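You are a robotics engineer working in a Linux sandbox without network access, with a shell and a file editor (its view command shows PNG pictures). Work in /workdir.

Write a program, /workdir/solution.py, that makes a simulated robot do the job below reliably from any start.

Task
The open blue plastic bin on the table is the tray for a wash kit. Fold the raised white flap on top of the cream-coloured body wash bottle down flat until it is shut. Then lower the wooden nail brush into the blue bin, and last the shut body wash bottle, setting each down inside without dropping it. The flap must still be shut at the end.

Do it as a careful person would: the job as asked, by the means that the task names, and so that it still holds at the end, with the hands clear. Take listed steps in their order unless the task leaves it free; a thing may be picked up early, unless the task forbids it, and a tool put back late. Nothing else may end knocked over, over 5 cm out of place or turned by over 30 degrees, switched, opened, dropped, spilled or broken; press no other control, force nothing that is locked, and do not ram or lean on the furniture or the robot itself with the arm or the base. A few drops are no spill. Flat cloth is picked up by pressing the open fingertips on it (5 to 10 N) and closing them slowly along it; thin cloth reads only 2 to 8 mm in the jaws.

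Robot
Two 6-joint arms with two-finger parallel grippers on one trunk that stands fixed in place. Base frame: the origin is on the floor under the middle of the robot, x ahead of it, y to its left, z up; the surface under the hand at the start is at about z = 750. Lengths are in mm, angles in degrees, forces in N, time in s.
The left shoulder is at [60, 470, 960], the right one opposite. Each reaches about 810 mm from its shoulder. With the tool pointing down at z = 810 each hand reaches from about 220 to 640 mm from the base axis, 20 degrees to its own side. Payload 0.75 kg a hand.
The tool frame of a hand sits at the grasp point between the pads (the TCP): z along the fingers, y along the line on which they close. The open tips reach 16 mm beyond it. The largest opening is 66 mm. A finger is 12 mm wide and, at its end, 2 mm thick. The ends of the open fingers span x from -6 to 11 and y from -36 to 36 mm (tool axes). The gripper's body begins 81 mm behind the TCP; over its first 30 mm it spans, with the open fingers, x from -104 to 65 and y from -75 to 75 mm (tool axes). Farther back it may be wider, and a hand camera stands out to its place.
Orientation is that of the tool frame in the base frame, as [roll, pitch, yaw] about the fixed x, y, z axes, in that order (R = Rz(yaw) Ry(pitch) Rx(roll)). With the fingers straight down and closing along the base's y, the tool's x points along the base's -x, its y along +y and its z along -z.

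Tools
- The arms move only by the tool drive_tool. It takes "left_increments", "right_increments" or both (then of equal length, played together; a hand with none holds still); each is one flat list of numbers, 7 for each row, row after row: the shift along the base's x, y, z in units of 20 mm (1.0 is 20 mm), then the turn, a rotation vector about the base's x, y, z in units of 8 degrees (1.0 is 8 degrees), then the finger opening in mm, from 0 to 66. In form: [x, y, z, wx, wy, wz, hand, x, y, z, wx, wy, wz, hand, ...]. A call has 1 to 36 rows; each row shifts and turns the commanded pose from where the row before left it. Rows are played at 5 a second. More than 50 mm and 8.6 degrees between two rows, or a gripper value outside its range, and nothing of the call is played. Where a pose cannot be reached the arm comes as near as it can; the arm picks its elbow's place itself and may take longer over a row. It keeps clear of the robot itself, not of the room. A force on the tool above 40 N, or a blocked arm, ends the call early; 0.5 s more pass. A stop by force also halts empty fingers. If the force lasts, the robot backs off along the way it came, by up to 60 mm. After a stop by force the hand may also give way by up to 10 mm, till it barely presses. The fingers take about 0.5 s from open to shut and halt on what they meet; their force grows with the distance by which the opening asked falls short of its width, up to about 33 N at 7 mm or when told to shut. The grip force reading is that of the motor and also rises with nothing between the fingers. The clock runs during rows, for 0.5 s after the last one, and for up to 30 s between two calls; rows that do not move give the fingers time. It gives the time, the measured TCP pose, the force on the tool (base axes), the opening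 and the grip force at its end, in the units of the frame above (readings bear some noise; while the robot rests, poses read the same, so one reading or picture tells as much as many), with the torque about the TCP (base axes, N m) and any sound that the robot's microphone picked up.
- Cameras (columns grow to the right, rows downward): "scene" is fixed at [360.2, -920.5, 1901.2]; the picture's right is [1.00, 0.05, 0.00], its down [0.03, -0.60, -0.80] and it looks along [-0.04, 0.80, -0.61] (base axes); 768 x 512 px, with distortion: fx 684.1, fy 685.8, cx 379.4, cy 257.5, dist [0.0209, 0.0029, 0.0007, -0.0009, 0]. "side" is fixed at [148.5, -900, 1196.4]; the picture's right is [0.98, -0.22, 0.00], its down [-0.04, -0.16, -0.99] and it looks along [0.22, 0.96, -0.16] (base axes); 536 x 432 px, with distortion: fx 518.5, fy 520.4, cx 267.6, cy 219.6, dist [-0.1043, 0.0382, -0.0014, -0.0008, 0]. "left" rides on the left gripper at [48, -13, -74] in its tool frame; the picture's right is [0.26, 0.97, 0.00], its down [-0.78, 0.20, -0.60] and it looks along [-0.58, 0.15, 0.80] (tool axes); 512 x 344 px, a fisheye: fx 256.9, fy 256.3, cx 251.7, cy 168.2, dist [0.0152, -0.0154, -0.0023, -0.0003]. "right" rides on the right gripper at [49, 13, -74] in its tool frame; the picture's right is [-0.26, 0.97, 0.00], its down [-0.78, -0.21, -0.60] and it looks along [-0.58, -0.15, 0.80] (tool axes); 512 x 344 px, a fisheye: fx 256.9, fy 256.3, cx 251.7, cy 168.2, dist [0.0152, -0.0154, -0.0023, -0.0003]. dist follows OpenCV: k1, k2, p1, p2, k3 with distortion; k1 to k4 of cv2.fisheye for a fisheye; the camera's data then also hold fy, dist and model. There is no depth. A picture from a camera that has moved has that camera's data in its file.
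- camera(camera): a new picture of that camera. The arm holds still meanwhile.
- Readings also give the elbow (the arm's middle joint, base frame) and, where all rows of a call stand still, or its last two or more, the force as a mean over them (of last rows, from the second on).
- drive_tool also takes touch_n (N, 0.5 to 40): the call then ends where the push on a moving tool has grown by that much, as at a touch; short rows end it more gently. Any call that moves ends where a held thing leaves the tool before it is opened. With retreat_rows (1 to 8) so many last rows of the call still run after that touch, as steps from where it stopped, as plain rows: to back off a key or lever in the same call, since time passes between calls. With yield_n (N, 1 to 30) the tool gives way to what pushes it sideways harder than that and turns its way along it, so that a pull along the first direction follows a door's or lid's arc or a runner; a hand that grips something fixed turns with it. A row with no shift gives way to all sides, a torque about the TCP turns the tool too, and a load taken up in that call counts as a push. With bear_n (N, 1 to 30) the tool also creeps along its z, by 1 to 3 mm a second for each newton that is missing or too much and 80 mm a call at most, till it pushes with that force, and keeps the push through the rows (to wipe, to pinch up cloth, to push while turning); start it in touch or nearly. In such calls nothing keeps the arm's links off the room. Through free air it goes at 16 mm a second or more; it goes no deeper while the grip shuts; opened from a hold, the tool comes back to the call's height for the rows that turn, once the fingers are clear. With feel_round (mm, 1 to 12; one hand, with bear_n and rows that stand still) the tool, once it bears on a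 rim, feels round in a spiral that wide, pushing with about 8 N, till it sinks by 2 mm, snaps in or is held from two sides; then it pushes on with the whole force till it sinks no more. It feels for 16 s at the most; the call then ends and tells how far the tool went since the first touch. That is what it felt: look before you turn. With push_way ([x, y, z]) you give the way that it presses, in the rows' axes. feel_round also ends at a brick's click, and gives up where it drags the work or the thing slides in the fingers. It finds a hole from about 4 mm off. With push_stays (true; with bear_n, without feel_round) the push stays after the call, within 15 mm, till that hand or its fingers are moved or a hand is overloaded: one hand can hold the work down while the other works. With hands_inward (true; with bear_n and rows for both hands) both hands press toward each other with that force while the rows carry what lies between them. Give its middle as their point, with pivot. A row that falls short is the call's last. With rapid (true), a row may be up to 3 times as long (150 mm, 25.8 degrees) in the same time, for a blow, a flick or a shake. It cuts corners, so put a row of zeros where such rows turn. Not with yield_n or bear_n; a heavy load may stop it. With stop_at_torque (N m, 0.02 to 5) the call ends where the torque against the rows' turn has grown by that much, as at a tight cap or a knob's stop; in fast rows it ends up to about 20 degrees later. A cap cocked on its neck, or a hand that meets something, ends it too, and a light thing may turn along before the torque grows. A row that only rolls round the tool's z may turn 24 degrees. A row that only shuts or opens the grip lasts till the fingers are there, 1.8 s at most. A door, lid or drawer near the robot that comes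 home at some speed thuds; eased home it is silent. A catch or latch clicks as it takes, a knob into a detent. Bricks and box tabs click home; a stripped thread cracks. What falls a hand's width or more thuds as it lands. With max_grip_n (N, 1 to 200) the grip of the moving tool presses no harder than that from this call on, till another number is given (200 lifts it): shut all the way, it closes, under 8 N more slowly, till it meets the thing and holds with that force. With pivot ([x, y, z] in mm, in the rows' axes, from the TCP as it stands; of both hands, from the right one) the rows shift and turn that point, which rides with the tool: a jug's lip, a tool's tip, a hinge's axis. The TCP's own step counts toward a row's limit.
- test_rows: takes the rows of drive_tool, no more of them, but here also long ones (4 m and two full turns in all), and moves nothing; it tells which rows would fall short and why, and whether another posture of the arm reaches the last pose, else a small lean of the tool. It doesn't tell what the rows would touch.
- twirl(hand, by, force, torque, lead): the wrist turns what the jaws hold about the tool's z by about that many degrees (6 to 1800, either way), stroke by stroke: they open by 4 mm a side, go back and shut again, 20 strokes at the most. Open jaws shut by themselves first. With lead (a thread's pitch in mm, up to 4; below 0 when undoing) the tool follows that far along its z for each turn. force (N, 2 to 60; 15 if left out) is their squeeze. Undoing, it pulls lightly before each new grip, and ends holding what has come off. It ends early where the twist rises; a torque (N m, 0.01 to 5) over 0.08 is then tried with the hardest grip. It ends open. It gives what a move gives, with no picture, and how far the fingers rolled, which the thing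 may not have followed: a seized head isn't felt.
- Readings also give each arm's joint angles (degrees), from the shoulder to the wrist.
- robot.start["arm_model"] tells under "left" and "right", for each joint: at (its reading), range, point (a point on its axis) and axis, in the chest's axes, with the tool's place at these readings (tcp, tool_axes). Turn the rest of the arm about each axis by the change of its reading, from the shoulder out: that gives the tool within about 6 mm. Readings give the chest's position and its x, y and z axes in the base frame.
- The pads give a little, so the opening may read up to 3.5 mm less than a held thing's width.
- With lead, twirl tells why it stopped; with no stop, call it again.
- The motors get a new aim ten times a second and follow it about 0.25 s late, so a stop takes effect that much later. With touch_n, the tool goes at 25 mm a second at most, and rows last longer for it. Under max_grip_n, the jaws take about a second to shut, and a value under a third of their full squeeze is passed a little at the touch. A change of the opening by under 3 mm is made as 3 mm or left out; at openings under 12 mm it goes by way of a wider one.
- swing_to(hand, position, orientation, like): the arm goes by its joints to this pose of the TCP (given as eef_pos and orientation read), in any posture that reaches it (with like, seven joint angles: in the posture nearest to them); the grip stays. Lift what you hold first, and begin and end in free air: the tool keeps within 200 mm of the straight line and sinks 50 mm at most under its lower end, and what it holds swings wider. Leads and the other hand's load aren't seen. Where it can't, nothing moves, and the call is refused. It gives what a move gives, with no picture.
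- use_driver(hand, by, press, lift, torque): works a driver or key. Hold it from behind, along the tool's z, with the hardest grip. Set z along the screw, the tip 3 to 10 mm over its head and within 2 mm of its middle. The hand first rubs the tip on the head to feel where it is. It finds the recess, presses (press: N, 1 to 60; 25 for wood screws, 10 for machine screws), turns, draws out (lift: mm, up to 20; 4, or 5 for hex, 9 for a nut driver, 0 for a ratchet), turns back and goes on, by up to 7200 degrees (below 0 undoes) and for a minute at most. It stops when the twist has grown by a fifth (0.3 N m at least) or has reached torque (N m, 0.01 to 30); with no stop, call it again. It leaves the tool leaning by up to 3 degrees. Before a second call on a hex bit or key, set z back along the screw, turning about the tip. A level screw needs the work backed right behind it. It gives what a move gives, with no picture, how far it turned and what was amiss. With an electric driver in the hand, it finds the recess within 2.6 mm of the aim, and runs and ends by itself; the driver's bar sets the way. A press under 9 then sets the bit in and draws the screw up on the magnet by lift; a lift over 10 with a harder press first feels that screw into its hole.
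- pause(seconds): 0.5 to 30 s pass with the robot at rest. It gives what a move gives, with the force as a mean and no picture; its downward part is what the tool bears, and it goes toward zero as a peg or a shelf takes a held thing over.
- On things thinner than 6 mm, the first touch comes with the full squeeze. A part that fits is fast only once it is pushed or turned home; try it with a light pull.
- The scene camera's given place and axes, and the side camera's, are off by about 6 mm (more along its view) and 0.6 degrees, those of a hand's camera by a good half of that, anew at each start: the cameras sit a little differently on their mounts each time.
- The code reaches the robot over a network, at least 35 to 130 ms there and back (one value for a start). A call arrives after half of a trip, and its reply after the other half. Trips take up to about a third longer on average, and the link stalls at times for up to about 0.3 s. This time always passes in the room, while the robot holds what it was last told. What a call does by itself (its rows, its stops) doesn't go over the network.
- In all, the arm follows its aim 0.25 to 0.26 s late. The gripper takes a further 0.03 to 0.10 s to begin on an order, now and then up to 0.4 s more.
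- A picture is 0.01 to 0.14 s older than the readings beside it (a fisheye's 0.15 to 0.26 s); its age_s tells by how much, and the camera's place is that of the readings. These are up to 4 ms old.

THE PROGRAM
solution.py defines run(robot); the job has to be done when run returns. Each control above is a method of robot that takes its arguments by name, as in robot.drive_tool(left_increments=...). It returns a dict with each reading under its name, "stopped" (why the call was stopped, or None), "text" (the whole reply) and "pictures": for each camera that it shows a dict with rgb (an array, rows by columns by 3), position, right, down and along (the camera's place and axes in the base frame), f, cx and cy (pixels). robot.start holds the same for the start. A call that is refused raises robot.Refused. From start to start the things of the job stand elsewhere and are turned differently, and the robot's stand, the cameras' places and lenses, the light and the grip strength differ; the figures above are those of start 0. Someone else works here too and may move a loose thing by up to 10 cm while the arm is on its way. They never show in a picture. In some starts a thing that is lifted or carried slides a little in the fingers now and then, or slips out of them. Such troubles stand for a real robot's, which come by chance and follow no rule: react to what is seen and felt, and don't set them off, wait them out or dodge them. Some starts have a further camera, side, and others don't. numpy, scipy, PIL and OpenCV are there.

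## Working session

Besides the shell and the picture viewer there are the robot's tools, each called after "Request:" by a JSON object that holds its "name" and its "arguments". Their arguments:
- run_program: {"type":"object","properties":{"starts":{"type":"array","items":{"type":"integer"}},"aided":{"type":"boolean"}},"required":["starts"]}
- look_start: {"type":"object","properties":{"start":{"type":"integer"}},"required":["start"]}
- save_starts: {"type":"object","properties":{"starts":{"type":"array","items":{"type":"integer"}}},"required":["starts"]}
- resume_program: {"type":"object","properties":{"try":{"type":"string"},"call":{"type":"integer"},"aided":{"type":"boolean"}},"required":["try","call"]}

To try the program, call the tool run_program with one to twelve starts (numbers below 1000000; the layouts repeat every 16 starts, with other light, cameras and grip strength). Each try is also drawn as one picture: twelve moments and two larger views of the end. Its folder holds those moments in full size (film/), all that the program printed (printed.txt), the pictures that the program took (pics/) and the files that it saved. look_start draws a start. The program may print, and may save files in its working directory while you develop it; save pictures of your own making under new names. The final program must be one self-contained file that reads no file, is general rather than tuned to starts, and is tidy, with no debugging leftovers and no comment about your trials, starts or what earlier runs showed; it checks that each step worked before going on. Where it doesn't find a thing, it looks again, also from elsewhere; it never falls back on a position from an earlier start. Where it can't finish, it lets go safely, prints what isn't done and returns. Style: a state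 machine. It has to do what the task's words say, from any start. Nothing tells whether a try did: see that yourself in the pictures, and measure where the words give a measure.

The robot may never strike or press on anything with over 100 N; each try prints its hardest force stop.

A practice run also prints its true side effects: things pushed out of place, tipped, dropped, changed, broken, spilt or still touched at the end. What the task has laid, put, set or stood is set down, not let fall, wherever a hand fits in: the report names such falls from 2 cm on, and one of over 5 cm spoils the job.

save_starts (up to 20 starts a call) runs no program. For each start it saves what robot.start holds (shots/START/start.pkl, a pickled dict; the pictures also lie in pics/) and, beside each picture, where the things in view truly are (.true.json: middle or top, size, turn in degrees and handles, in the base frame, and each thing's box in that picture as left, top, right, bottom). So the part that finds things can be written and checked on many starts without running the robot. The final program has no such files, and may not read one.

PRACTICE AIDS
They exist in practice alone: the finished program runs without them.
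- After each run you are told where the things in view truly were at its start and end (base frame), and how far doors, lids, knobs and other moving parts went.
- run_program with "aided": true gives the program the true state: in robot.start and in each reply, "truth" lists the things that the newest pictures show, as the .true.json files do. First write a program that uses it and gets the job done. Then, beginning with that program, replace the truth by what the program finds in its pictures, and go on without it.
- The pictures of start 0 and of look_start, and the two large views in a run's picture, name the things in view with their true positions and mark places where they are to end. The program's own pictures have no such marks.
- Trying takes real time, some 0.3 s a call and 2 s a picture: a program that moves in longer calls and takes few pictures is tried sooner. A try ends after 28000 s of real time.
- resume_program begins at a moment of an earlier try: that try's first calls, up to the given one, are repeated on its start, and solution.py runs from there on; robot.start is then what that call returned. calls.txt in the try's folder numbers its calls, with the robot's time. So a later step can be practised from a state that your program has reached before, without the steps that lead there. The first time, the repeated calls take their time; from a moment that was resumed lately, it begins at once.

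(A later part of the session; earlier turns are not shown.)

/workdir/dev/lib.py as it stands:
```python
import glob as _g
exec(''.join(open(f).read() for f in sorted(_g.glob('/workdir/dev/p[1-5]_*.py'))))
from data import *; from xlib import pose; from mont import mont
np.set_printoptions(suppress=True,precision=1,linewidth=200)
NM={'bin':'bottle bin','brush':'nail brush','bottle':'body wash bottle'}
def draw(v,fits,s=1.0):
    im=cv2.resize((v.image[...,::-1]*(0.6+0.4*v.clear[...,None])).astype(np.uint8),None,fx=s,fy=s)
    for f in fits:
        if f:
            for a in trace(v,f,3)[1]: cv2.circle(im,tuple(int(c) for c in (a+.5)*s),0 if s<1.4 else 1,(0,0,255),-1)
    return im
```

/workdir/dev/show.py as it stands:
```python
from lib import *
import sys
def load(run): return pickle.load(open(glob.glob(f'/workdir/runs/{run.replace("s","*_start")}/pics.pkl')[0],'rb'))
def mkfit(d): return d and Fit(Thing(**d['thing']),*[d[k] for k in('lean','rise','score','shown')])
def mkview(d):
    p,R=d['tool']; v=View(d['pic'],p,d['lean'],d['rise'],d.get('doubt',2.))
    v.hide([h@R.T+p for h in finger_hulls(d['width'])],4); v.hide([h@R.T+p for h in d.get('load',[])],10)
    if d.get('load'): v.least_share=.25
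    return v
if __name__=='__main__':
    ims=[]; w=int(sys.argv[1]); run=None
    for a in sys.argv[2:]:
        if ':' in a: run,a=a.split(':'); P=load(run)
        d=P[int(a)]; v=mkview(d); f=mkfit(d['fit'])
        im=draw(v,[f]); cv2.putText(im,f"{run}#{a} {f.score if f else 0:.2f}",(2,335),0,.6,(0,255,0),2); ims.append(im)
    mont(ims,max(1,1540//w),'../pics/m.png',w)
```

Request:
{"name": "run_program", "arguments": {"starts": [0,2,9,12], "aided": true}}

```text
start 0: the program ran to its end; ended at 212 s after 122 calls; force stops 0; side effects: shower gel was dropped, not set down; picture: runs/010_start0/film.png
truly, at the start (base frame, mm): body wash bottle flip lid middle [301.0, 154.0, 944.0], turned to 110.0 degrees (shut 0.0, open 150.0); nail brush middle [583.0, 261.0, 767.0], turned 105.0 degrees; bottle bin middle [318.0, 361.0, 812.0], turned 88.0 degrees; body wash bottle middle [297.0, 124.0, 838.0], turned -7.0 degrees; kitchen scale tare button middle [504.0, -515.0, 769.0], slid to -0.0 (shut 0.0, open 2.0); bottle cap middle [550.0, -280.0, 831.0], turned -85.0 degrees; kitchen scale middle [590.0, -460.0, 759.0], turned -90.0 degrees; medium travel bottle middle [550.0, -280.0, 793.0], turned -85.0 degrees; bottle cap middle [640.0, -285.0, 831.0], turned -95.0 degrees; medium travel bottle middle [640.0, -285.0, 793.0], turned -95.0 degrees; white spray button middle [649.0, 496.0, 859.0], slid to -0.0 (shut 0.0, open 5.0); mixing cup middle [735.0, -395.0, 800.0], turned 0.0 degrees; spray top middle [649.0, 496.0, 803.0], turned -25.0 degrees
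truly, at the end (base frame, mm): body wash bottle flip lid middle [209.0, 429.0, 959.0], turned to -0.0 degrees (shut 0.0, open 150.0); nail brush middle [243.0, 342.0, 772.0], turned -94.0 degrees; bottle bin middle [316.0, 362.0, 812.0], turned 89.0 degrees; body wash bottle middle [226.0, 401.0, 872.0], turned -76.0 degrees; bottle cap middle [550.0, -280.0, 831.0], turned -85.0 degrees; kitchen scale tare button middle [504.0, -515.0, 769.0], slid to -0.0 (shut 0.0, open 2.0); medium travel bottle middle [550.0, -280.0, 793.0], turned -85.0 degrees
truly, parts that move: body wash bottle flip lid turns from 0 (shut) to 150 (open) degrees: 110 at the start, -0 to 110 on the way, -0 at the end; kitchen scale tare button slides from 0 (shut) to 2 (open) mm: -0 at the start, -0 to -0 on the way, -0 at the end; white spray button slides from 0 (shut) to 5 (open) mm: -0 at the start, -0 to -0 on the way, -0 at the end; blue spray button slides from 0 (shut) to 5 (open) mm: -0 at the start, -0 to -0 on the way, -0 at the end; soap pump slides from 0 (shut) to 11 (open) mm: -0 at the start, -0 to -0 on the way, -0 at the end; pump swivel turns from 0 (shut) to 360 (open) degrees: 0 at the start, 0 to 0 on the way, 0 at the end
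place: the bottle does not show from close by
The flap is shut, and brush and bottle are in the bin.

start 2: the program ran to its end; ended at 766 s after 428 calls; force stops 24, the hardest at 40 N; side effects: none; picture: runs/010_start2/film.png
truly, at the start (base frame, mm): body wash bottle flip lid middle [314.0, -249.0, 944.0], turned to 110.0 degrees (shut 0.0, open 150.0); nail brush middle [503.0, -44.0, 767.0], turned -96.0 degrees; bottle bin middle [575.0, 157.0, 812.0], turned -19.0 degrees; body wash bottle middle [320.0, -220.0, 838.0], turned 168.0 degrees; bottle cap middle [550.0, -280.0, 831.0], turned -85.0 degrees; jar lid middle [540.0, -333.0, 779.0], turned 0.0 degrees; medium travel bottle middle [550.0, -280.0, 793.0], turned -85.0 degrees; travel jar middle [540.0, -333.0, 766.0], turned 0.0 degrees; bottle cap middle [640.0, -285.0, 831.0], turned -95.0 degrees; kitchen scale tare button middle [504.0, -515.0, 769.0], slid to -0.0 (shut 0.0, open 2.0); medium travel bottle middle [640.0, -285.0, 793.0], turned -95.0 degrees; kitchen scale middle [590.0, -460.0, 759.0], turned -90.0 degrees
truly, at the end (base frame, mm): body wash bottle flip lid middle [285.0, -205.0, 930.0], turned to -0.0 degrees (shut 0.0, open 150.0); nail brush middle [573.0, 127.0, 771.0], turned -24.0 degrees; bottle bin middle [575.0, 157.0, 813.0], turned -19.0 degrees; body wash bottle middle [285.0, -205.0, 838.0], turned 169.0 degrees; bottle cap middle [550.0, -280.0, 831.0], turned -85.0 degrees; kitchen scale tare button middle [504.0, -515.0, 769.0], slid to -0.0 (shut 0.0, open 2.0); jar lid middle [540.0, -333.0, 779.0], turned 0.0 degrees
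truly, parts that move: body wash bottle flip lid turns from 0 (shut) to 150 (open) degrees: 110 at the start, 0 to 110 on the way, -0 at the end; kitchen scale tare button slides from 0 (shut) to 2 (open) mm: -0 at the start, -0 to -0 on the way, -0 at the end; blue spray button slides from 0 (shut) to 5 (open) mm: -0 at the start, -0 to -0 on the way, -0 at the end; white spray button slides from 0 (shut) to 5 (open) mm: -0 at the start, -0 to -0 on the way, -0 at the end; soap pump slides from 0 (shut) to 11 (open) mm: -0 at the start, -0 to -0 on the way, -0 at the end; pump swivel turns from 0 (shut) to 360 (open) degrees: 0 at the start, 0 to 0 on the way, 0 at the end
pick: the bottle does not show from close by
pick: the bottle does not show from close by
pick: the bottle does not show from close by
pick: the hand cannot rise
recover: the bottle does not show from close by
pick: the hand cannot rise
recover: the bottle does not show from close by
pick: the hand cannot rise
recover: the bottle does not show from close by
place: the bin is not where it was
recover: the bottle does not show from close by
place: the bin is not where it was
recover: the bottle does not show from close by
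place: the bin is not where it was
recover: the bottle does not show from close by
Not done: the brush is not in the bin; the bottle is not in the bin

start 9: the program ran to its end; ended at 879 s after 451 calls; force stops 45, the hardest at 61 N; side effects: none; picture: runs/010_start9/film.png
truly, at the start (base frame, mm): body wash bottle flip lid middle [282.0, 32.0, 944.0], turned to 110.0 degrees (shut 0.0, open 150.0); nail brush middle [379.0, -293.0, 767.0], turned -5.0 degrees; bottle bin middle [629.0, 111.0, 812.0], turned 48.0 degrees; body wash bottle middle [254.0, 23.0, 838.0], turned -73.0 degrees; dosing cup middle [470.0, -513.0, 774.0], turned -115.0 degrees; sponge middle [333.0, -544.0, 766.0]; jar lid middle [270.0, -423.0, 779.0], turned -45.0 degrees; bottle cap middle [287.0, -508.0, 768.0], turned 91.0 degrees; bottle cap middle [216.0, -619.0, 831.0], turned -140.0 degrees; travel jar middle [270.0, -423.0, 766.0], turned -45.0 degrees; medium travel bottle middle [249.0, -508.0, 768.0], turned 91.0 degrees; medium travel bottle middle [216.0, -619.0, 793.0], turned -140.0 degrees; funnel middle [301.0, -682.0, 787.0], turned 65.0 degrees; khaki cloth middle [546.0, -722.0, 764.0], its own corners [[354.0, -718.0, 753.0], [455.0, -931.0, 753.0], [745.0, -737.0, 753.0], [651.0, -527.0, 753.0]], 52% lying open; mixing cup middle [205.0, -764.0, 800.0], turned -45.0 degrees
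truly, at the end (base frame, mm): body wash bottle flip lid middle [549.0, 130.0, 934.0], turned to -0.0 degrees (shut 0.0, open 150.0); nail brush middle [656.0, 99.0, 771.0], turned 79.0 degrees; bottle bin middle [629.0, 111.0, 812.0], turned 48.0 degrees; body wash bottle middle [549.0, 130.0, 842.0], turned -39.0 degrees; jar lid middle [270.0, -423.0, 779.0], turned -45.0 degrees; travel jar middle [270.0, -423.0, 766.0], turned -45.0 degrees; bottle cap middle [216.0, -619.0, 831.0], turned -140.0 degrees; bottle cap middle [287.0, -508.0, 768.0], turned 91.0 degrees; medium travel bottle middle [249.0, -508.0, 768.0], turned 91.0 degrees; sponge middle [333.0, -544.0, 766.0]; medium travel bottle middle [216.0, -619.0, 793.0], turned -140.0 degrees; dosing cup middle [470.0, -513.0, 774.0], turned -115.0 degrees
truly, parts that move: body wash bottle flip lid turns from 0 (shut) to 150 (open) degrees: 110 at the start, -0 to 110 on the way, -0 at the end; white spray button slides from 0 (shut) to 5 (open) mm: -0 at the start, -0 to -0 on the way, -0 at the end; blue spray button slides from 0 (shut) to 5 (open) mm: -0 at the start, -0 to -0 on the way, -0 at the end; pump swivel turns from 0 (shut) to 360 (open) degrees: 0 at the start, 0 to 0 on the way, 0 at the end
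place: the brush does not show from close by
recover: the hand cannot rise
place: the bottle does not show from close by
inspect: the bottle is not where it was
search: the arm is held up on its way
search: the arm is held up on its way
search: the arm is held up on its way
search: the arm is held up on its way
search: the arm is held up on its way
search: the arm is held up on its way
search: the arm is held up on its way
search: the arm is held up on its way
search: the arm is held up on its way
search: the arm is held up on its way
search: the hand cannot get to its place
Not done: the bottle is not in the bin

start 12: the program ran to its end; ended at 222 s after 126 calls; force stops 0; side effects: none; picture: runs/010_start12/film.png
truly, at the start (base frame, mm): body wash bottle flip lid middle [367.0, -113.0, 944.0], turned to 110.0 degrees (shut 0.0, open 150.0); nail brush middle [553.0, -304.0, 767.0], turned 163.0 degrees; bottle bin middle [558.0, -8.0, 812.0], turned 100.0 degrees; body wash bottle middle [349.0, -89.0, 838.0], turned -144.0 degrees; jar lid middle [352.0, -423.0, 779.0], turned -45.0 degrees; travel jar middle [352.0, -423.0, 766.0], turned -45.0 degrees; bottle cap middle [332.0, -587.0, 831.0], turned -130.0 degrees
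truly, at the end (base frame, mm): body wash bottle flip lid middle [492.0, -28.0, 934.0], turned to 0.0 degrees (shut 0.0, open 150.0); nail brush middle [582.0, -1.0, 771.0], turned -102.0 degrees; bottle bin middle [558.0, -8.0, 812.0], turned 100.0 degrees; body wash bottle middle [492.0, -28.0, 842.0], turned -163.0 degrees; bottle cap middle [332.0, -587.0, 831.0], turned -130.0 degrees; jar lid middle [352.0, -423.0, 779.0], turned -45.0 degrees; travel jar middle [352.0, -423.0, 766.0], turned -45.0 degrees; medium travel bottle middle [332.0, -587.0, 793.0], turned -130.0 degrees; bottle cap middle [392.0, -654.0, 831.0], turned -140.0 degrees; medium travel bottle middle [392.0, -654.0, 793.0], turned -140.0 degrees
truly, parts that move: body wash bottle flip lid turns from 0 (shut) to 150 (open) degrees: 110 at the start, -0 to 110 on the way, 0 at the end; white spray button slides from 0 (shut) to 5 (open) mm: -0 at the start, -0 to -0 on the way, -0 at the end
place: the brush does not show from close by
inspect: the bottle is not where it was
The flap is shut, and brush and bottle are in the bin.
```

```bash
cd /workdir; cat > dev/lg.sh <<'E'
#!/bin/bash
# lg.sh run [fromPattern] [n] [all]
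f=$(ls -d /workdir/runs/${1/s/*_start})/log.txt
awk -v pat="${2:-.}" '$0~pat{p=1} p' $f | { if [ -z "$4" ]; then grep -v '^      \.'; else cat; fi; } | sed -e 's/  */ /g; s/\[ /[/g; s/ \]/]/g; s/ upright//; s/\. / /g; s/\.\]/]/g; s/flap -\?0\(\.0\)\? //' | cut -c1-200 | head -${3:-60}
E
chmod +x dev/lg.sh; dev/lg.sh 010s0 . 45; dev/lg.sh 010s0 'PICK bottle' 42 a
```

```text
SEARCH bottle call 0 t 0
 see#0 bottle z1039 s0.70 sh1.00 [297.7 127.4 750] yaw -8 flap 108 lean [-2.7 2.6 0] rise 0.0 err [0.7 3.4] -0.8
SEARCH bin call 3 t 10
 see#1 bin z1024 s0.54 sh0.87 [330.8 363.3 750] yaw -92 lean [-4.2 -0.1 0.6] rise 3.0 err [12.8 2.3] -179.8
SEARCH brush call 5 t 18
 see#2 brush z1004 s0.81 sh1.00 [582.7 258.1 750] yaw 106 lean [-3.8 0.7 0.6] rise 2.5 err [-0.3 -2.9] 0.5
FOLD None call 7 t 24
 stance left [0.2 -0.6 0.2]
 see#3 bottle z1031 s0.75 sh1.00 [302.8 124.2 750] yaw -8 flap 110 lean [-3.3 2.1 0.6] rise 2.2 err [5.8 0.2] -1.0
 see#4 bottle z1001 s0.80 sh1.00 [303.3 124 750] yaw -8 flap 110 lean [-3.4 1.8 0.6] rise 2.1 err [6.3 -0] -1.0
 see#5 bottle z991 s0.72 sh0.95 [302.9 123.7 750] yaw -7 flap 5 lean [-3 2.1 0.6] rise 2.6 err [5.9 -0.3] 0.3
PRESS None call 24 t 48
 stance left [0.2 -0.5 0.2]
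 see#6 bottle z1000 s0.74 sh1.00 [302.9 124.2 750] yaw -9 flap 8 lean [-3.4 1.9 0.6] rise 4.1 err [5.9 0.2] -1.7
 see#7 bottle z996 s0.74 sh1.00 [303.2 124 750] yaw -9 lean [-3.2 1.9 0.6] rise 4.4 err [6.2 0] -2.1
PICK brush call 46 t 77
 transfer left bin [330.8 363.3 750] -92 [242.8 4.5 21.1 3.4] [4.4 -37.8 180.1 -3.3 3.2] cost [1.1] [1.5]
 see#8 brush z1017 s0.80 sh1.00 [580.4 260 750] yaw 105 lean [-3.7 0.3 0.6] rise 2.8 err [-2.6 -1] 0.4
 see#9 brush z845 s0.85 sh1.00 [585.8 264.5 750] yaw 105 lean [-3.5 0.1 0.6] rise 1.4 err [2.8 3.5] -0.3
 see#10 brush z847 s0.85 sh1.00 [585.9 264.4 750] yaw 105 lean [-3.4 -0.1 0.6] rise 1.4 err [2.9 3.4] -0.2
 see#11 brush z779 s0.83 sh0.72 [585.9 262.3 750] yaw 104 lean [-3.6 -0.1 0.6] rise 0.5 err [2.9 1.3] -0.9
 !! moved nail brush [583.0, 261.0, 767.0] -> [586.0, 261.0, 767.0] yaw 105.0 102.0 tilt 0
PLACE brush call 62 t 109
 see#12 bin z1011 s0.38 sh0.43 [320.7 366.6 750] yaw -91 lean [-3.7 0.4 0.6] rise -0.2 err [2.7 5.6] -179.5
 see#13 bin z1012 s0.57 sh0.32 [319.2 362.8 750] yaw -92 lean [-3.7 -0 0.6] rise -0.0 err [1.2 1.8] -179.8
 plan left bin [1.4 -20.1 2.1 -0 5.4] 1.5
SET_DOWN brush call 67 t 121
 see#14 brush z841 s0.50 sh0.73 [299.8 360.8 754] yaw -90 lean [-3.4 0.1 0.6] rise 0.7 err [-0.2 -0.2] -2.0
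PICK bottle call 86 t 147
 transfer left bin [319.2 362.8 750] -92 [0.1 0 0 0] [6.5 53.5 15.5 0 0] cost [0] [0.1]
 see#15 bottle z1011 s0.74 sh1.00 [302.9 123.7 750] yaw -10 lean [-3.3 1.9 0.6] rise 3.7 err [5.9 -0.3] -2.6
 see#16 bottle z980 s0.74 sh1.00 [302.1 123.9 750] yaw -7 flap 3 lean [-3.4 2.3 0.6] rise 4.4 err [5.1 -0.1] -0.0
 see#17 bottle z918 s0.66 sh1.00 [302.9 124.3 750] yaw -7 lean [-3.2 2.1 0.6] rise 4.2 err [5.9 0.3] -0.4
 !! moved body wash bottle [297.0, 124.0, 838.0] -> [297.0, 119.0, 838.0] yaw -7.0 -6.0 tilt 3
PLACE bottle call 96 t 168
 see#18 bin z1164 s0.61 sh0.54 [292.9 367.2 750] yaw -91 lean [-3.5 1 0.6] rise 9.8 err [-25.1 6.2] -178.6
 plan left bin [6.9 52.5 13.6 0 0] 0.1
SET_DOWN bottle call 98 t 171
 !! moved nail brush [300.0, 361.0, 771.0] -> [287.0, 364.0, 771.0] yaw -88.0 -85.0 tilt 77
 !! moved body wash bottle [337.0, 359.0, 843.0] -> [331.0, 360.0, 842.0] yaw -76.0 -77.0 tilt 1
 !! moved nail brush [287.0, 364.0, 771.0] -> [239.0, 357.0, 771.0] yaw -85.0 -87.0 tilt 77
 !! moved body wash bottle [331.0, 360.0, 842.0] -> [304.0, 353.0, 873.0] yaw -77.0 -77.0 tilt 18
 see#19 bottle z981 s0.27 sh0.85 [307.4 363.5 754] yaw 0 flap 99 lean [-3.3 -0.3 0.6] rise 10.0 err [4.4 11.5] 77.4
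 ** SETBACK Setback('the bottle does not show from close by')
 ** SETBACK Setback('the bottle does not show from close by')
PICK bottle call 86 t 147
 transfer left bin [319.2 362.8 750] -92 [0.1 0 0 0] [6.5 53.5 15.5 0 0] cost [0] [0.1]
 .87 t150 l n13 d[0.9 -227.9 -8.7] at [301.8 114.9 1010.1] F [-10 18 -7] w 66.0 rerr [1.7 -2 0.2]
 see#15 bottle z1011 s0.74 sh1.00 [302.9 123.7 750] yaw -10 lean [-3.3 1.9 0.6] rise 3.7 err [5.9 -0.3] -2.6
 .89 t154 l n4 d[-6.7 12.3 -23.2] at [295.8 123.9 976.4] F [12 -18 3] w 66.0 rerr [0.2 0.6 0.1]
 see#16 bottle z980 s0.74 sh1.00 [302.1 123.9 750] yaw -7 flap 3 lean [-3.4 2.3 0.6] rise 4.4 err [5.1 -0.1] -0.0
 .91 t158 l n5 d[8.1 1.7 -53.6] at [303 124.8 939.3] F [1 -4 8] w 66.0 rerr [-0.4 -0.8 -0.1]
 .92 t159 l n3 d[-1.9 -4.1 -1.3] at [300.1 124.2 933.4] F [-9 14 -3] w 66.0 rerr [-0.2 0.5 0.4]
 .93 t160 l n3 d[2 3.5 -24.2] at [303.4 125.5 913.6] F [2 -4 6] w 66.0 rerr [0.2 -0.2 0.3]
 see#17 bottle z918 s0.66 sh1.00 [302.9 124.3 750] yaw -7 lean [-3.2 2.1 0.6] rise 4.2 err [5.9 0.3] -0.4
 !! moved body wash bottle [297.0, 124.0, 838.0] -> [297.0, 119.0, 838.0] yaw -7.0 -6.0 tilt 3
 .95 t164 l n2 d[0 0 0] at [303.5 126.3 912.2] F [0 -2 6] w 36.6 rerr [0.7 -0.5 0.2]
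 .96 t168 l n13 d[0.7 -3.5 157.5] at [304.3 122.5 1060.8] F [-10 15 -14] w 36.6 held [-9.3 -7.5 -73.8] tilt 4 z 897.0 ax [2.5 3.7] rerr [0.5 1.1 0]
PLACE bottle call 96 t 168
 .97 t171 l n13 d[-27.7 249.9 95.3] at [282.2 367.6 1159.8] F [12 -8 8] w 36.6 flap 0.1 held [-10.2 0.4 -75.8] tilt 7 z 994.0 ax [6.1 -2.4] rerr [0.1 4.7 0.2]
 see#18 bin z1164 s0.61 sh0.54 [292.9 367.2 750] yaw -91 lean [-3.5 1 0.6] rise 9.8 err [-25.1 6.2] -178.6
 plan left bin [6.9 52.5 13.6 0 0] 0.1
SET_DOWN bottle call 98 t 171
 .99 t173 l n6 d[65.3 -9.3 -104.6] at [341.5 362.9 1061.9] F [0 -1 5] w 36.6 flap 0.1 held [-6.5 -2.9 -74.9] tilt 3 z 898.0 ax [3.1 0] rerr [-0.3 -0.1 -0.3]
 .100 t176 l n10 d[1.4 -4.1 -105.6] at [343 359.4 956.9] F [2 -0 6] w 36.6 flap 0.1 held [-7 -2.4 -75.9] tilt 4 z 792.0 ax [3.1 0] rerr [-0.2 0 -0.2]
 !! moved nail brush [300.0, 361.0, 771.0] -> [287.0, 364.0, 771.0] yaw -88.0 -85.0 tilt 77
 .101 t177 l n4 d[1.3 0.2 -23.4] at [344.4 360 933] F [2 1 4] w 36.6 flap 0.1 held [-7.4 -1 -75] tilt 4 z 768.0 ax [3.7 -1.2] rerr [0.2 0.1 0.1]
 .102 t178 l n2 d[0 0 -4] at [345.4 359.6 929.5] F [2 -0 5] w 36.6 flap 0.1 held [-7.4 -1.6 -75.5] tilt 4 z 764.0 ax [3.7 -0.6] rerr [0.2 0.1 0.1]
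 .103 t179 l n2 d[-0.5 0.2 -4] at [343.9 360 924.9] F [3 -1 5] w 36.6 flap 0.1 held [-7.9 -1 -74.9] tilt 4 z 760.0 ax [3.7 -1.2] rerr [0.2 0.1 0.1]
 .104 t180 l n2 d[0.2 0 -4] at [344.5 359.5 920.4] F [2 -0 6] w 36.6 flap 0.1 held [-7.5 -1.5 -75.4] tilt 4 z 755.0 ax [3.7 -0.6] rerr [0.2 0.2 0.1]
 .105 t181 l n2 d[-0.1 0.2 -4] at [344.1 359.9 917.7] F [3 -0 12] w 36.6 flap 0.1 held [-7.1 -0.9 -74.7] tilt 4 z 753.0 ax [3.1 -1.2] rerr [0.1 0.1 0.1]
 .106 t182 l n2 d[0.1 0.1 -4] at [344.3 359.9 917.6] F [6 -2 23] w 36.6 held [-7.3 -0.9 -74.6] tilt 4 z 753.0 ax [3.1 -1.2] rerr [0.2 -0 0.1]
 .107 t183 l n2 d[0 0 5.2] at [344.2 359.9 917.6] F [-0 0 7] w 36.6 held [-7.2 -0.9 -74.6] tilt 4 z 753.0 ax [3.1 -1.2] rerr [0.2 -0 0.1]
 !! moved body wash bottle [337.0, 359.0, 843.0] -> [331.0, 360.0, 842.0] yaw -76.0 -77.0 tilt 1
 .108 t184 l n2 d[0 0 0] at [344 359.9 917.5] F [-1 1 3] w 56.8 rerr [0.1 0.1 0.1]
 !! moved nail brush [287.0, 364.0, 771.0] -> [239.0, 357.0, 771.0] yaw -85.0 -87.0 tilt 77
 !! moved body wash bottle [331.0, 360.0, 842.0] -> [304.0, 353.0, 873.0] yaw -77.0 -77.0 tilt 18
 .109 t186 l n7 d[1.1 -2.8 69] at [342.8 357.9 971] F [0 -0 -13] w 56.4 flap 0.1 rerr [-0.2 1.4 0]
 see#19 bottle z981 s0.27 sh0.85 [307.4 363.5 754] yaw 0 flap 99 lean [-3.3 -0.3 0.6] rise 10.0 err [4.4 11.5] 77.4
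 ** SETBACK Setback('the bottle does not show from close by')
 ** SETBACK Setback('the bottle does not show from close by')
RECOVER bottle call 110 t 186
 !! moved body wash bottle [303.0, 352.0, 874.0] -> [305.0, 353.0, 875.0] yaw -77.0 -77.0 tilt 16
 .111 t190 l n2 d[0 0 0] at [343.6 358.3 972.9] F [4 -1 -11] w 65.3 flap 0.1 rerr [-0.1 1.1 0]
 !! moved body wash bottle [305.0, 353.0, 875.0] -> [304.0, 355.0, 905.0] yaw -77.0 -78.0 tilt 16
 .112 t192 l n4 d[-0.4 1.6 32.2] at [343.5 359.6 1003.1] F [1 2 -13] w 65.3 flap 0.1 rerr [0.6 0.3 -0.4]
 !! moved body wash bottle [304.0, 355.0, 905.0] -> [312.0, 357.0, 905.0] yaw -78.0 -78.0 tilt 11
```

```bash
cd /workdir/dev; python3 show.py 512 010s0:1 12 13 18 17 19; ls ../runs/010_start0/film | head -30
```

```text
00_0s.png
01_24s.png
02_37s.png
03_54s.png
04_70s.png
05_84s.png
06_101s.png
07_116s.png
08_137s.png
09_164s.png
10_182s.png
11_212s.png
```

View /workdir/pics/m.png

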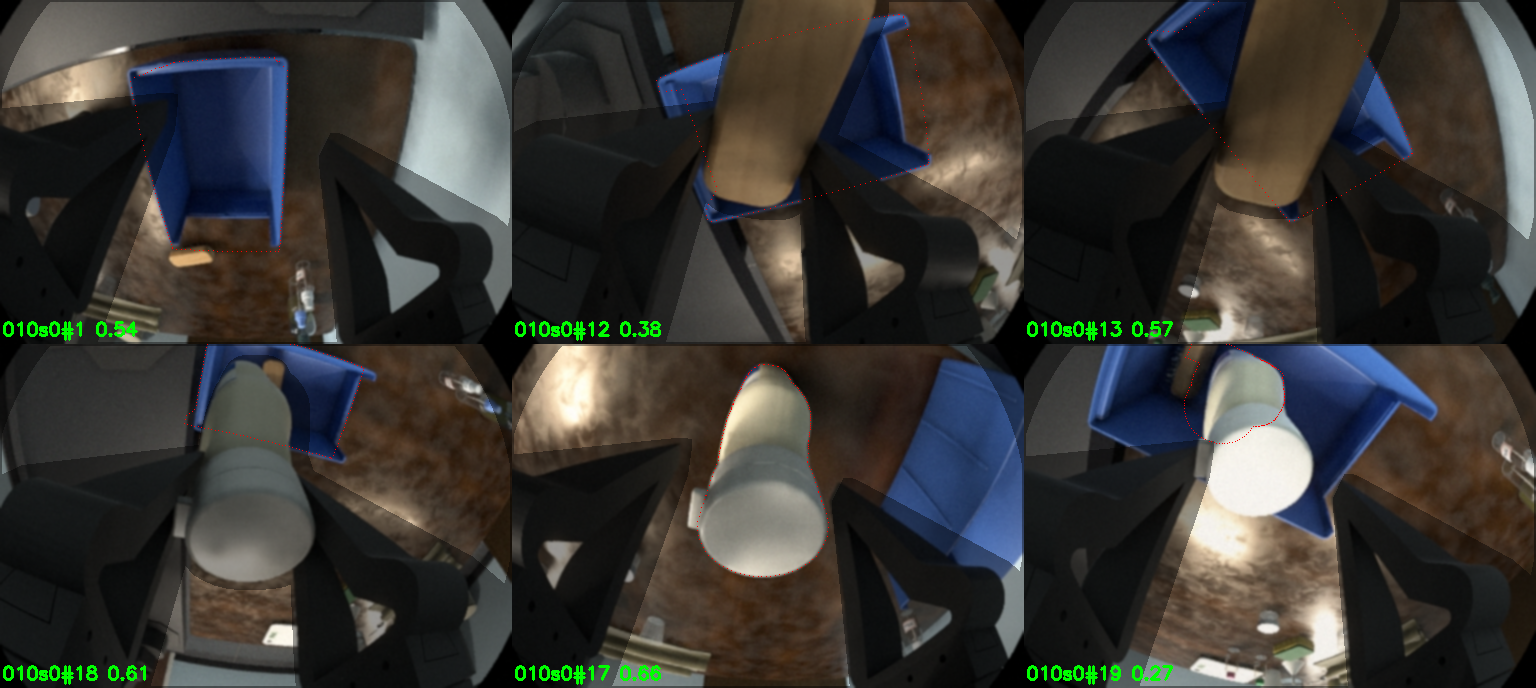

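```bash
cd /workdir; dev/lg.sh 010s2 'PICK brush' 48; grep -m6 -B1 STOP runs/010_start2/log.txt | cut -c1-260
```

```text
PICK brush call 44 t 79
 transfer right brush [380 -100 750] 135 [105.2 -10 6 6.3] [0 0 0 -6.4 1.1] cost [1.3] [0.4]
 see#8 brush z1004 s0.87 sh1.00 [501.3 -44.4 750] yaw 87 lean [-1.1 0 0] rise -0.3 err [-1.7 -0.4] 3.0
 see#9 brush z846 s0.77 sh1.00 [500.8 -44.7 750] yaw 87 lean [-1.1 -0.3 0] rise -1.1 err [-2.2 -0.7] 2.8
 see#10 brush z781 s0.71 sh1.00 [500.9 -44.8 750] yaw 87 lean [-1.6 -0.3 0] rise -0.7 err [-2.1 -0.8] 2.5
PLACE brush call 60 t 124
SET_DOWN brush call 60 t 124
 !! moved nail brush [379.0, -102.0, 769.0] -> [376.0, -105.0, 767.0] yaw -48.0 -48.0 tilt 0
 see#11 brush z838 s0.69 sh1.00 [375.2 -104.5 750] yaw 134 lean [-1.5 -0.6 0] rise -2.1 err [-0.8 0.5] 2.3
PICK brush call 78 t 151
 transfer left bin [574.6 147.8 750] -19 [249.7 24.1 17.4 -9.7] [10.1 -20.9 179.9 -8.1 -8.2] cost [5.9] [7.1]
 see#12 brush z1004 s0.62 sh1.00 [364.4 -107.3 750] yaw 131 lean [2.4 -0.7 -2.9] rise 0.2 err [-11.6 -2.3] -1.4
 see#13 brush z826 s0.39 sh1.00 [375.1 -103.8 750] yaw 132 lean [2.9 -1.4 -2.9] rise -1.6 err [-0.9 1.2] -0.4
 see#14 brush z828 s0.43 sh1.00 [375.2 -103.9 750] yaw 131 lean [2.3 -2.1 -2.9] rise -2.5 err [-0.8 1.1] -0.5
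 see#15 brush z781 s0.51 sh0.67 [376.1 -104.4 750] yaw 131 lean [2 -2.1 -2.9] rise -2.8 err [0.1 0.6] -0.9
PLACE brush call 94 t 182
 see#16 bin z1017 s0.71 sh0.35 [573.7 158.8 750] yaw -21 lean [3.9 -1 -2.9] rise 1.0 err [-1.3 1.8] -1.5
 plan left bin [8.1 -32.5 180 -6.1 -6.7] 4.8
SET_DOWN brush call 96 t 185
 !! moved nail brush [573.0, 124.0, 775.0] -> [573.0, 127.0, 771.0] yaw -22.0 -24.0 tilt 0
 see#17 brush z848 s0.81 sh0.55 [572.9 127.6 754] yaw 156 lean [3.7 -1.1 -2.9] rise -2.7 err [-0.1 0.6] -0.2
PICK bottle call 113 t 210
 transfer left bin [573.7 158.8 750] -21 [120.8 53.2 0 0] [15.4 51.6 -79.4 0 0] cost [5.2] [1.5]
 see#18 bottle z1021 s0.38 sh1.00 [317.6 -226.7 750] yaw 169 flap 3 lean [0.9 -3.7 -2.9] rise -1.8 err [-2.4 -6.7] -0.5
 see#19 bottle z1013 s0.37 sh1.00 [321.4 -226.2 750] yaw 170 lean [1.6 -5.1 -2.9] rise -2.1 err [1.4 -6.2] 0.7
 see#20 bottle z1042 s0.53 sh1.00 [317.6 -209.1 750] yaw 168 lean [3.6 -2.8 -2.9] rise -3.4 err [-2.4 10.9] -0.7
 see#21 bottle z955 s0.46 sh0.56 [322.9 -220.6 750] yaw 170 lean [2.2 -3.9 -2.9] rise -1.7 err [2.9 -0.6] 1.2
 see#22 bottle z951 s0.45 sh0.54 [323.5 -220.8 750] yaw 171 lean [2.4 -4 -2.9] rise -0.8 err [3.5 -0.8] 2.1
 see#23 bottle z915 s0.32 sh0.62 [322.6 -220.4 750] yaw 168 lean [2 -3.9 -2.9] rise -1.7 err [2.6 -0.4] -1.3
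 ** SETBACK Setback('the bottle does not show from close by')
RECOVER bottle call 127 t 241
PICK bottle call 132 t 250
 transfer left bin [573.7 158.8 750] -21 [122 53.8 0 0] [19.7 51.5 -81.3 0 0] cost [5.4] [1.4]
 see#24 bottle z1022 s0.33 sh1.00 [317.4 -223.1 750] yaw 168 flap 1 lean [1.6 -4 -2.9] rise -1.7 err [-2.6 -3.1] -0.7
 see#25 bottle z1014 s0.35 sh1.00 [324.8 -228.5 750] yaw 171 lean [1.4 -4.9 -2.9] rise -0.1 err [4.8 -8.5] 2.5
 see#26 bottle z1035 s0.53 sh1.00 [317.8 -209.9 750] yaw 168 lean [3.7 -2.6 -2.9] rise -2.4 err [-2.2 10.1] -1.1
 see#27 bottle z956 s0.47 sh0.55 [323 -219.9 750] yaw 171 lean [2.6 -3.9 -2.9] rise -1.4 err [3 0.1] 1.9
 see#28 bottle z952 s0.44 sh0.54 [323.7 -221.6 750] yaw 171 lean [2.5 -3.7 -2.9] rise -0.8 err [3.7 -1.6] 2.3
 see#29 bottle z917 s0.33 sh0.64 [322.2 -219.4 750] yaw 169 lean [2.5 -3.7 -2.9] rise -1.3 err [2.2 0.6] -0.4
 ** SETBACK Setback('the bottle does not show from close by')
RECOVER bottle call 147 t 280
PICK bottle call 150 t 287
 transfer left bin [573.7 158.8 750] -21 [121.6 54.1 0 0] [18.8 51.5 -78.2 0 0] cost [5.4] [1.5]
 see#30 bottle z1017 s0.47 sh1.00 [316.2 -221 750] yaw 169 lean [1.9 -3 -2.9] rise -1.1 err [-3.8 -1] -0.3
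 see#31 bottle z948 s0.45 sh0.53 [323.3 -220.1 750] yaw 170 lean [2.4 -3.5 -2.9] rise -1.3 err [3.3 -0.1] 1.1
 see#32 bottle z950 s0.44 sh0.53 [324.2 -222 750] yaw 172 lean [2.3 -3.2 -2.9] rise -1.3 err [4.2 -2] 2.6
 see#33 bottle z919 s0.32 sh0.58 [323 -219.4 750] yaw 169 lean [2.4 -3.6 -2.9] rise -1.9 err [3 0.6] -0.1
 ** SETBACK Setback('the bottle does not show from close by')
      .128 t244 l n2 d[0. 0. 0.] at [ 323.7 -220.6  916.2] F [-10.  28.  -0.] w 66.0 flap 0.0  rerr [-0.   0.1 -0. ]
      .129 t245 l n11 d[ -9.8  25.2 129.8] at [ 322.5 -218.5  927.8] F [-3.  9.  3.] w 66.0 flap 0.0  rerr [-0.3  0.1 -0.2] STOP stopped in row 4 (left hand): the force on the tool passed its limit at 40 N (the readings are from after the stop); the commanded 
--
      .187 t356 l n2 d[0. 0. 0.] at [ 322.3 -221.1  919.2] F [ 2. -7.  6.] w 35.7 flap -0.0  rerr [-0.6 -0.3 -0.1] stops so far: 1, the hardest at 40 N
      .188 t358 l n14 d[-18.6  54.8 179.9] at [ 319.4 -214.2  921.4] F [-11.  36.  -4.] w 35.7 flap -0.0 held [ -4.4   1.2 -81.4] tilt 2 z 751.0 ax [ 1.8 -0.6] rerr [1.2 0.5 0.1] STOP stopped in row 5 (left hand): the force on the tool passed its limit at 40 N
      .189 t359 l n13 d[-16.1  47.2 148. ] at [ 318.8 -208.6  921.1] F [-10.  32.  -3.] w 35.7 flap -0.0 held [ -3.8   2.6 -81.1] tilt 2 z 751.0 ax [ 1.2 -1.8] rerr [2.3 0.2 0.3] STOP stopped in row 4 (left hand): the force on the tool passed its limit at 40 N
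      .190 t361 l n13 d[-13.8  46.4 149.6] at [ 318.1 -202.5  925.1] F [-7. 21. -2.] w 35.7 flap -0.0 held [ -4.1   1.5 -81.1] tilt 2 z 755.0 ax [ 1.2 -1.2] rerr [2.  0.4 0.2] STOP stopped in row 5 (left hand): the force on the tool passed its limit at 40 N (t
      .191 t362 l n13 d[-16.2  45.  144.9] at [ 316.1 -199.1  921.4] F [-11.  31.  -4.] w 35.7 flap -0.0 held [ -5.1   2.1 -81.4] tilt 3 z 751.0 ax [ 1.8 -1.8] rerr [2.6 0.9 0.2] STOP stopped in row 5 (left hand): the force on the tool passed its limit at 40 N
--
SET_DOWN bottle call 191 t 362
      .192 t364 l n13 d[-14.9  41.2 149.4] at [ 317.2 -197.   927.7] F [-7. 20. -2.] w 35.7 flap -0.0 held [ -4.2   2.  -80.7] tilt 2 z 758.0 ax [ 1.2 -1.2] rerr [2.1 0.1 0.3] STOP stopped in row 5 (left hand): the force on the tool passed its limit at 40 N (t
```

```bash
cd /workdir; dev/lg.sh 010s9 'PICK brush' 44; grep STOP runs/010_start9/log.txt | cut -c1-130 | awk 'NR<=8'; dev/lg.sh 010s12 'PLACE brush' 30
```

```text
PICK brush call 42 t 70
 transfer right brush [400 0 750] 0 [0.9 2.2 -2.3 2.1] [0 0 0 5.6 0.9] cost [0.5] [0.2]
 see#8 brush z1013 s0.89 sh0.92 [376.8 -295.7 750] yaw 173 lean [-4.4 -3.6 0] rise -5.0 err [-2.2 -2.7] -2.0
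 see#9 brush z847 s0.86 sh1.00 [381.9 -296.5 750] yaw 171 lean [-4.4 -3.1 0] rise -4.9 err [2.9 -3.5] -4.5
 see#10 brush z781 s0.76 sh1.00 [383.4 -297 750] yaw 170 lean [-4.2 -2.4 0] rise -4.1 err [4.4 -4] -5.3
 !! moved nail brush [379.0, -293.0, 767.0] -> [379.0, -296.0, 767.0] yaw -5.0 -6.0 tilt 1
PLACE brush call 57 t 108
SET_DOWN brush call 57 t 108
 !! moved nail brush [403.0, 7.0, 768.0] -> [403.0, 7.0, 767.0] yaw -177.0 -177.0 tilt 0
 see#11 brush z840 s0.85 sh0.94 [401.4 1.4 750] yaw 0 lean [-2.6 -5.4 0] rise -6.4 err [-1.6 -5.6] -2.9
PICK brush call 75 t 138
 transfer left bin [627 103.6 750] 48 [-72.1 5.1 15.9 -5.6] [2 -9.9 -4.3 -24.3 4.9] cost [0.8] [11.8]
 see#12 brush z1006 s0.81 sh1.00 [399.7 -5.9 750] yaw 3 lean [1.7 2.8 -0.3] rise -0.6 err [-3.3 -12.9] 0.2
 see#13 brush z845 s0.82 sh1.00 [398.2 -3.9 750] yaw 2 lean [2.3 2.2 -0.3] rise -1.1 err [-4.8 -10.9] -0.5
 see#14 brush z780 s0.72 sh0.90 [398.1 -3.2 750] yaw 2 lean [2.2 2 -0.3] rise -1.7 err [-4.9 -10.2] -0.5
PLACE brush call 87 t 163
 see#15 bin z1013 s0.70 sh0.36 [625.8 97.8 750] yaw 48 lean [0.8 3.4 -0.3] rise -3.5 err [-3.2 -13.2] -0.1
 plan left bin [7.5 -21.6 213 26.1 9.1] 11.6
SET_DOWN brush call 89 t 167
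 !! moved nail brush [651.0, 98.0, 778.0] -> [657.0, 99.0, 771.0] yaw 78.0 79.0 tilt 0
 see#16 brush z847 s0.21 sh0.68 [657.3 94.3 754] yaw 80 lean [0.7 3.4 -0.3] rise -3.5 err [1.3 -4.7] 1.1
 ** SETBACK Setback('the brush does not show from close by')
 ** SETBACK Setback('the brush does not show from close by')
RECOVER brush call 106 t 188
 ** SETBACK Setback('the hand cannot rise')
RECOVER brush call 111 t 196
PICK bottle call 116 t 202
 transfer left bin [625.8 97.8 750] 48 [3.3 25.3 0 0] [-25.7 55.4 270 0 0] cost [0.7] [0.1]
 see#17 bottle z1027 s0.49 sh1.00 [246.2 12.5 750] yaw -74 lean [3.1 2 -0.3] rise -3.0 err [-7.8 -10.5] -0.6
 see#18 bottle z977 s0.52 sh0.70 [246.3 13.8 750] yaw -73 flap 1 lean [3.3 1.8 -0.3] rise -3.9 err [-7.7 -9.2] 0.4
 see#19 bottle z916 s0.44 sh0.75 [246.8 12.3 750] yaw -73 lean [3.3 1.6 -0.3] rise -4.3 err [-7.2 -10.7] 0.3
 !! moved body wash bottle [254.0, 23.0, 838.0] -> [248.0, 22.0, 839.0] yaw -73.0 -73.0 tilt 6
PLACE bottle call 127 t 224
 see#20 bin z1105 s0.67 sh0.50 [624.2 106.8 750] yaw 49 lean [1.1 3.1 -0.3] rise -5.7 err [-4.8 -4.2] 0.8
 plan left bin [-25.7 55.4 270 0 0] 0.1
SET_DOWN bottle call 131 t 230
 !! moved body wash bottle [560.0, 134.0, 864.0] -> [552.0, 134.0, 842.0] yaw -42.0 -39.0 tilt 3
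 !! moved body wash bottle [552.0, 134.0, 842.0] -> [549.0, 130.0, 842.0] yaw -39.0 -39.0 tilt 0
 see#21 bottle z1016 s0.21 sh0.30 [551.2 118.9 754] yaw 14 flap 89 lean [1.8 3.1 -0.3] rise -7.3 err [2.2 -11.1] 53.0
 ** SETBACK Setback('the bottle does not show from close by')
 ** SETBACK Setback('the bottle does not show from close by')
RECOVER bottle call 142 t 245
INSPECT None call 144 t 249
 see#22 bin z1013 s0.61 sh0.88 [626.3 104.3 750] yaw 48 lean [1.2 2.9 -0.3] rise -5.1 err [-2.7 -6.7] -0.3
      .108 t191 l n13 d[-38.1  24.4 163.2] at [640.2  88.3 863.9] F [ 8. -6.  3.] w 66.0 flap -0.0  rerr [-0.3 -0.7 -0. ] STOP sto
      .110 t195 l n3 d[-8.4  1.7 13.5] at [ 605.2  109.4 1005.5] F [-28.  19.  -9.] w 66.0 flap -0.0  rerr [0.4 0.8 0.1] STOP stop
      .113 t198 l n4 d[-8.3  4.6 21.7] at [ 601.6  111.3 1002.1] F [-13.   8.  -4.] w 66.0 flap -0.0  rerr [ 0.9  1.4 -0.3] STOP s
      .176 t316 l n11 d[148.  147.9 -28.5] at [ 483.6  339.9 1035.7] F [10. -6.  6.] w 66.0 flap -0.0  rerr [  8.   15.3 -66.6] ST
      .177 t317 l n10 d[137.8 164.4 -17.2] at [ 495.2  326.7 1033.9] F [16. -6.  6.] w 66.0 flap -0.0  rerr [  5.6  13.2 -58.1] ST
      .178 t318 l n9 d[125.7 179.6 -15.1] at [ 505.3  317.2 1032.2] F [15. -7.  9.] w 66.0 flap -0.0  rerr [  3.7  11.6 -51.1] STO
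      .179 t319 l n9 d[115.  186.6 -13.4] at [ 511.1  309.  1031.7] F [10. -6.  4.] w 66.0 flap -0.0  rerr [  2.1  10.1 -47. ] STO
      .204 t373 l n14 d[227.7 194.1 -35.7] at [ 476.3  349.6 1039.8] F [13. -4.  8.] w 66.0 flap -0.0  rerr [  5.1   9.1 -41. ] ST
PLACE brush call 56 t 105
 see#11 bin z1012 s0.66 sh0.38 [561.2 -6.1 750] yaw 101 lean [1.3 -1.8 -0.3] rise 3.0 err [3.2 1.9] 1.1
 plan right bin [10 -24.4 148.9 -27.1 9.3] 16.2
SET_DOWN brush call 58 t 109
 !! moved nail brush [574.0, 8.0, 782.0] -> [582.0, -1.0, 771.0] yaw -106.0 -102.0 tilt 0
 see#12 brush z853 s0.33 sh0.40 [589.7 -5.9 754] yaw -102 lean [1.6 -1.8 -0.3] rise 3.5 err [7.7 -4.9] -0.3
 ** SETBACK Setback('the brush does not show from close by')
 ** SETBACK Setback('the brush does not show from close by')
RECOVER brush call 74 t 130
PICK bottle call 77 t 136
 transfer right bin [561.2 -6.1 750] 101 [197.1 32.1 0 0] [-19.6 58.7 91.4 0 0] cost [1.3] [0.7]
 see#13 bottle z1016 s0.71 sh1.00 [359.5 -93.2 750] yaw -144 lean [1.7 -1.7 -0.3] rise 7.2 err [10.5 -4.2] 0.4
 see#14 bottle z971 s0.67 sh0.66 [359.6 -92.4 750] yaw -144 flap 1 lean [1.6 -1.8 -0.3] rise 7.5 err [10.6 -3.4] -0.2
 see#15 bottle z917 s0.51 sh0.68 [359.1 -92.8 750] yaw -143 lean [1.2 -1.5 -0.3] rise 6.8 err [10.1 -3.8] 0.5
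 !! moved body wash bottle [349.0, -89.0, 838.0] -> [346.0, -90.0, 839.0] yaw -144.0 -141.0 tilt 4
PLACE bottle call 89 t 161
 see#16 bin z1073 s0.67 sh0.72 [563 -11 750] yaw 100 lean [1 -1 -0.3] rise 6.2 err [5 -3] 0.4
 plan right bin [-22.7 57.7 94.9 0 0] 0.7
SET_DOWN bottle call 91 t 163
 !! moved body wash bottle [498.0, -36.0, 843.0] -> [494.0, -33.0, 842.0] yaw -161.0 -160.0 tilt 2
 !! moved body wash bottle [494.0, -33.0, 842.0] -> [492.0, -28.0, 842.0] yaw -160.0 -163.0 tilt 0
 see#17 bottle z984 s0.56 sh0.39 [501.8 -34.5 754] yaw -162 lean [1.3 -1.2 -0.3] rise 6.2 err [9.8 -6.5] 0.7
INSPECT None call 109 t 190
 see#18 bin z1017 s0.60 sh0.74 [566.7 -16.1 750] yaw 100 lean [1.3 -2 -0.3] rise 5.7 err [8.7 -8.1] -0.1
 see#19 bottle z1019 s0.39 sh1.00 [502.8 -37.6 754] yaw -163 lean [1.5 -1.4 -0.3] rise 6.8 err [10.8 -9.6] -0.2
 see#20 bottle z1016 s0.43 sh1.00 [496.5 -29 754] yaw -162 lean [0.6 -1.8 -0.3] rise 6.5 err [4.5 -1] 1.3
 see#21 bottle z1055 s0.35 sh1.00 [505.5 -43.7 754] yaw -163 lean [1.7 -1.1 -0.3] rise 5.8 err [13.5 -15.7] -0.4
 ** SETBACK Setback('the bottle is not where it was')
RECOVER None call 117 t 203
SEARCH bottle call 119 t 207
```

```bash
cd /workdir; grep STOP runs/010_start9/log.txt | sed -n '4p;9p' | cut -c90-520; grep STOP runs/010_start9/log.txt | sed -e 's/.*STOP//' | cut -c18-90 | sort | uniq -c | sort -rn | head -5; cd dev; python3 show.py 384 010s2:13 18 21 23 010s9:16 19 21 23 010s12:12 17 19 21
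```

```text
.0 flap -0.0  rerr [  8.   15.3 -66.6] STOP stopped in row 3 (left hand): the force on the tool passed its limit at 40 N (the readings are from after the stop); the commanded pose is now the measured one stops so far: 4, the hardest at 40 N stopped in row 3 (left hand): the force on the tool passed its limit at 40 N (the readings are from after the stop); the commanded pose is now the measured one
0 flap -0.0  rerr [  1.7   8.5 -36.4] STOP stopped in row 3 (left hand): the force on the tool passed its limit at 56 N (the readings are from after the stop); the commanded pose is now the measured one stops so far: 9, the hardest at 56 N stopped in row 3 (left hand): the force on the tool passed its limit at 56 N (the readings are from after the stop); the commanded pose is now the measured one
     12  (left hand): the force on the tool passed its limit at 40 N (the reading
      4  (left hand): the force on the tool passed its limit at 49 N (the reading
      4  (left hand): the force on the tool passed its limit at 46 N (the reading
      3  (left hand): the force on the tool passed its limit at 58 N (the reading
      3  (left hand): the force on the tool passed its limit at 50 N (the reading
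```

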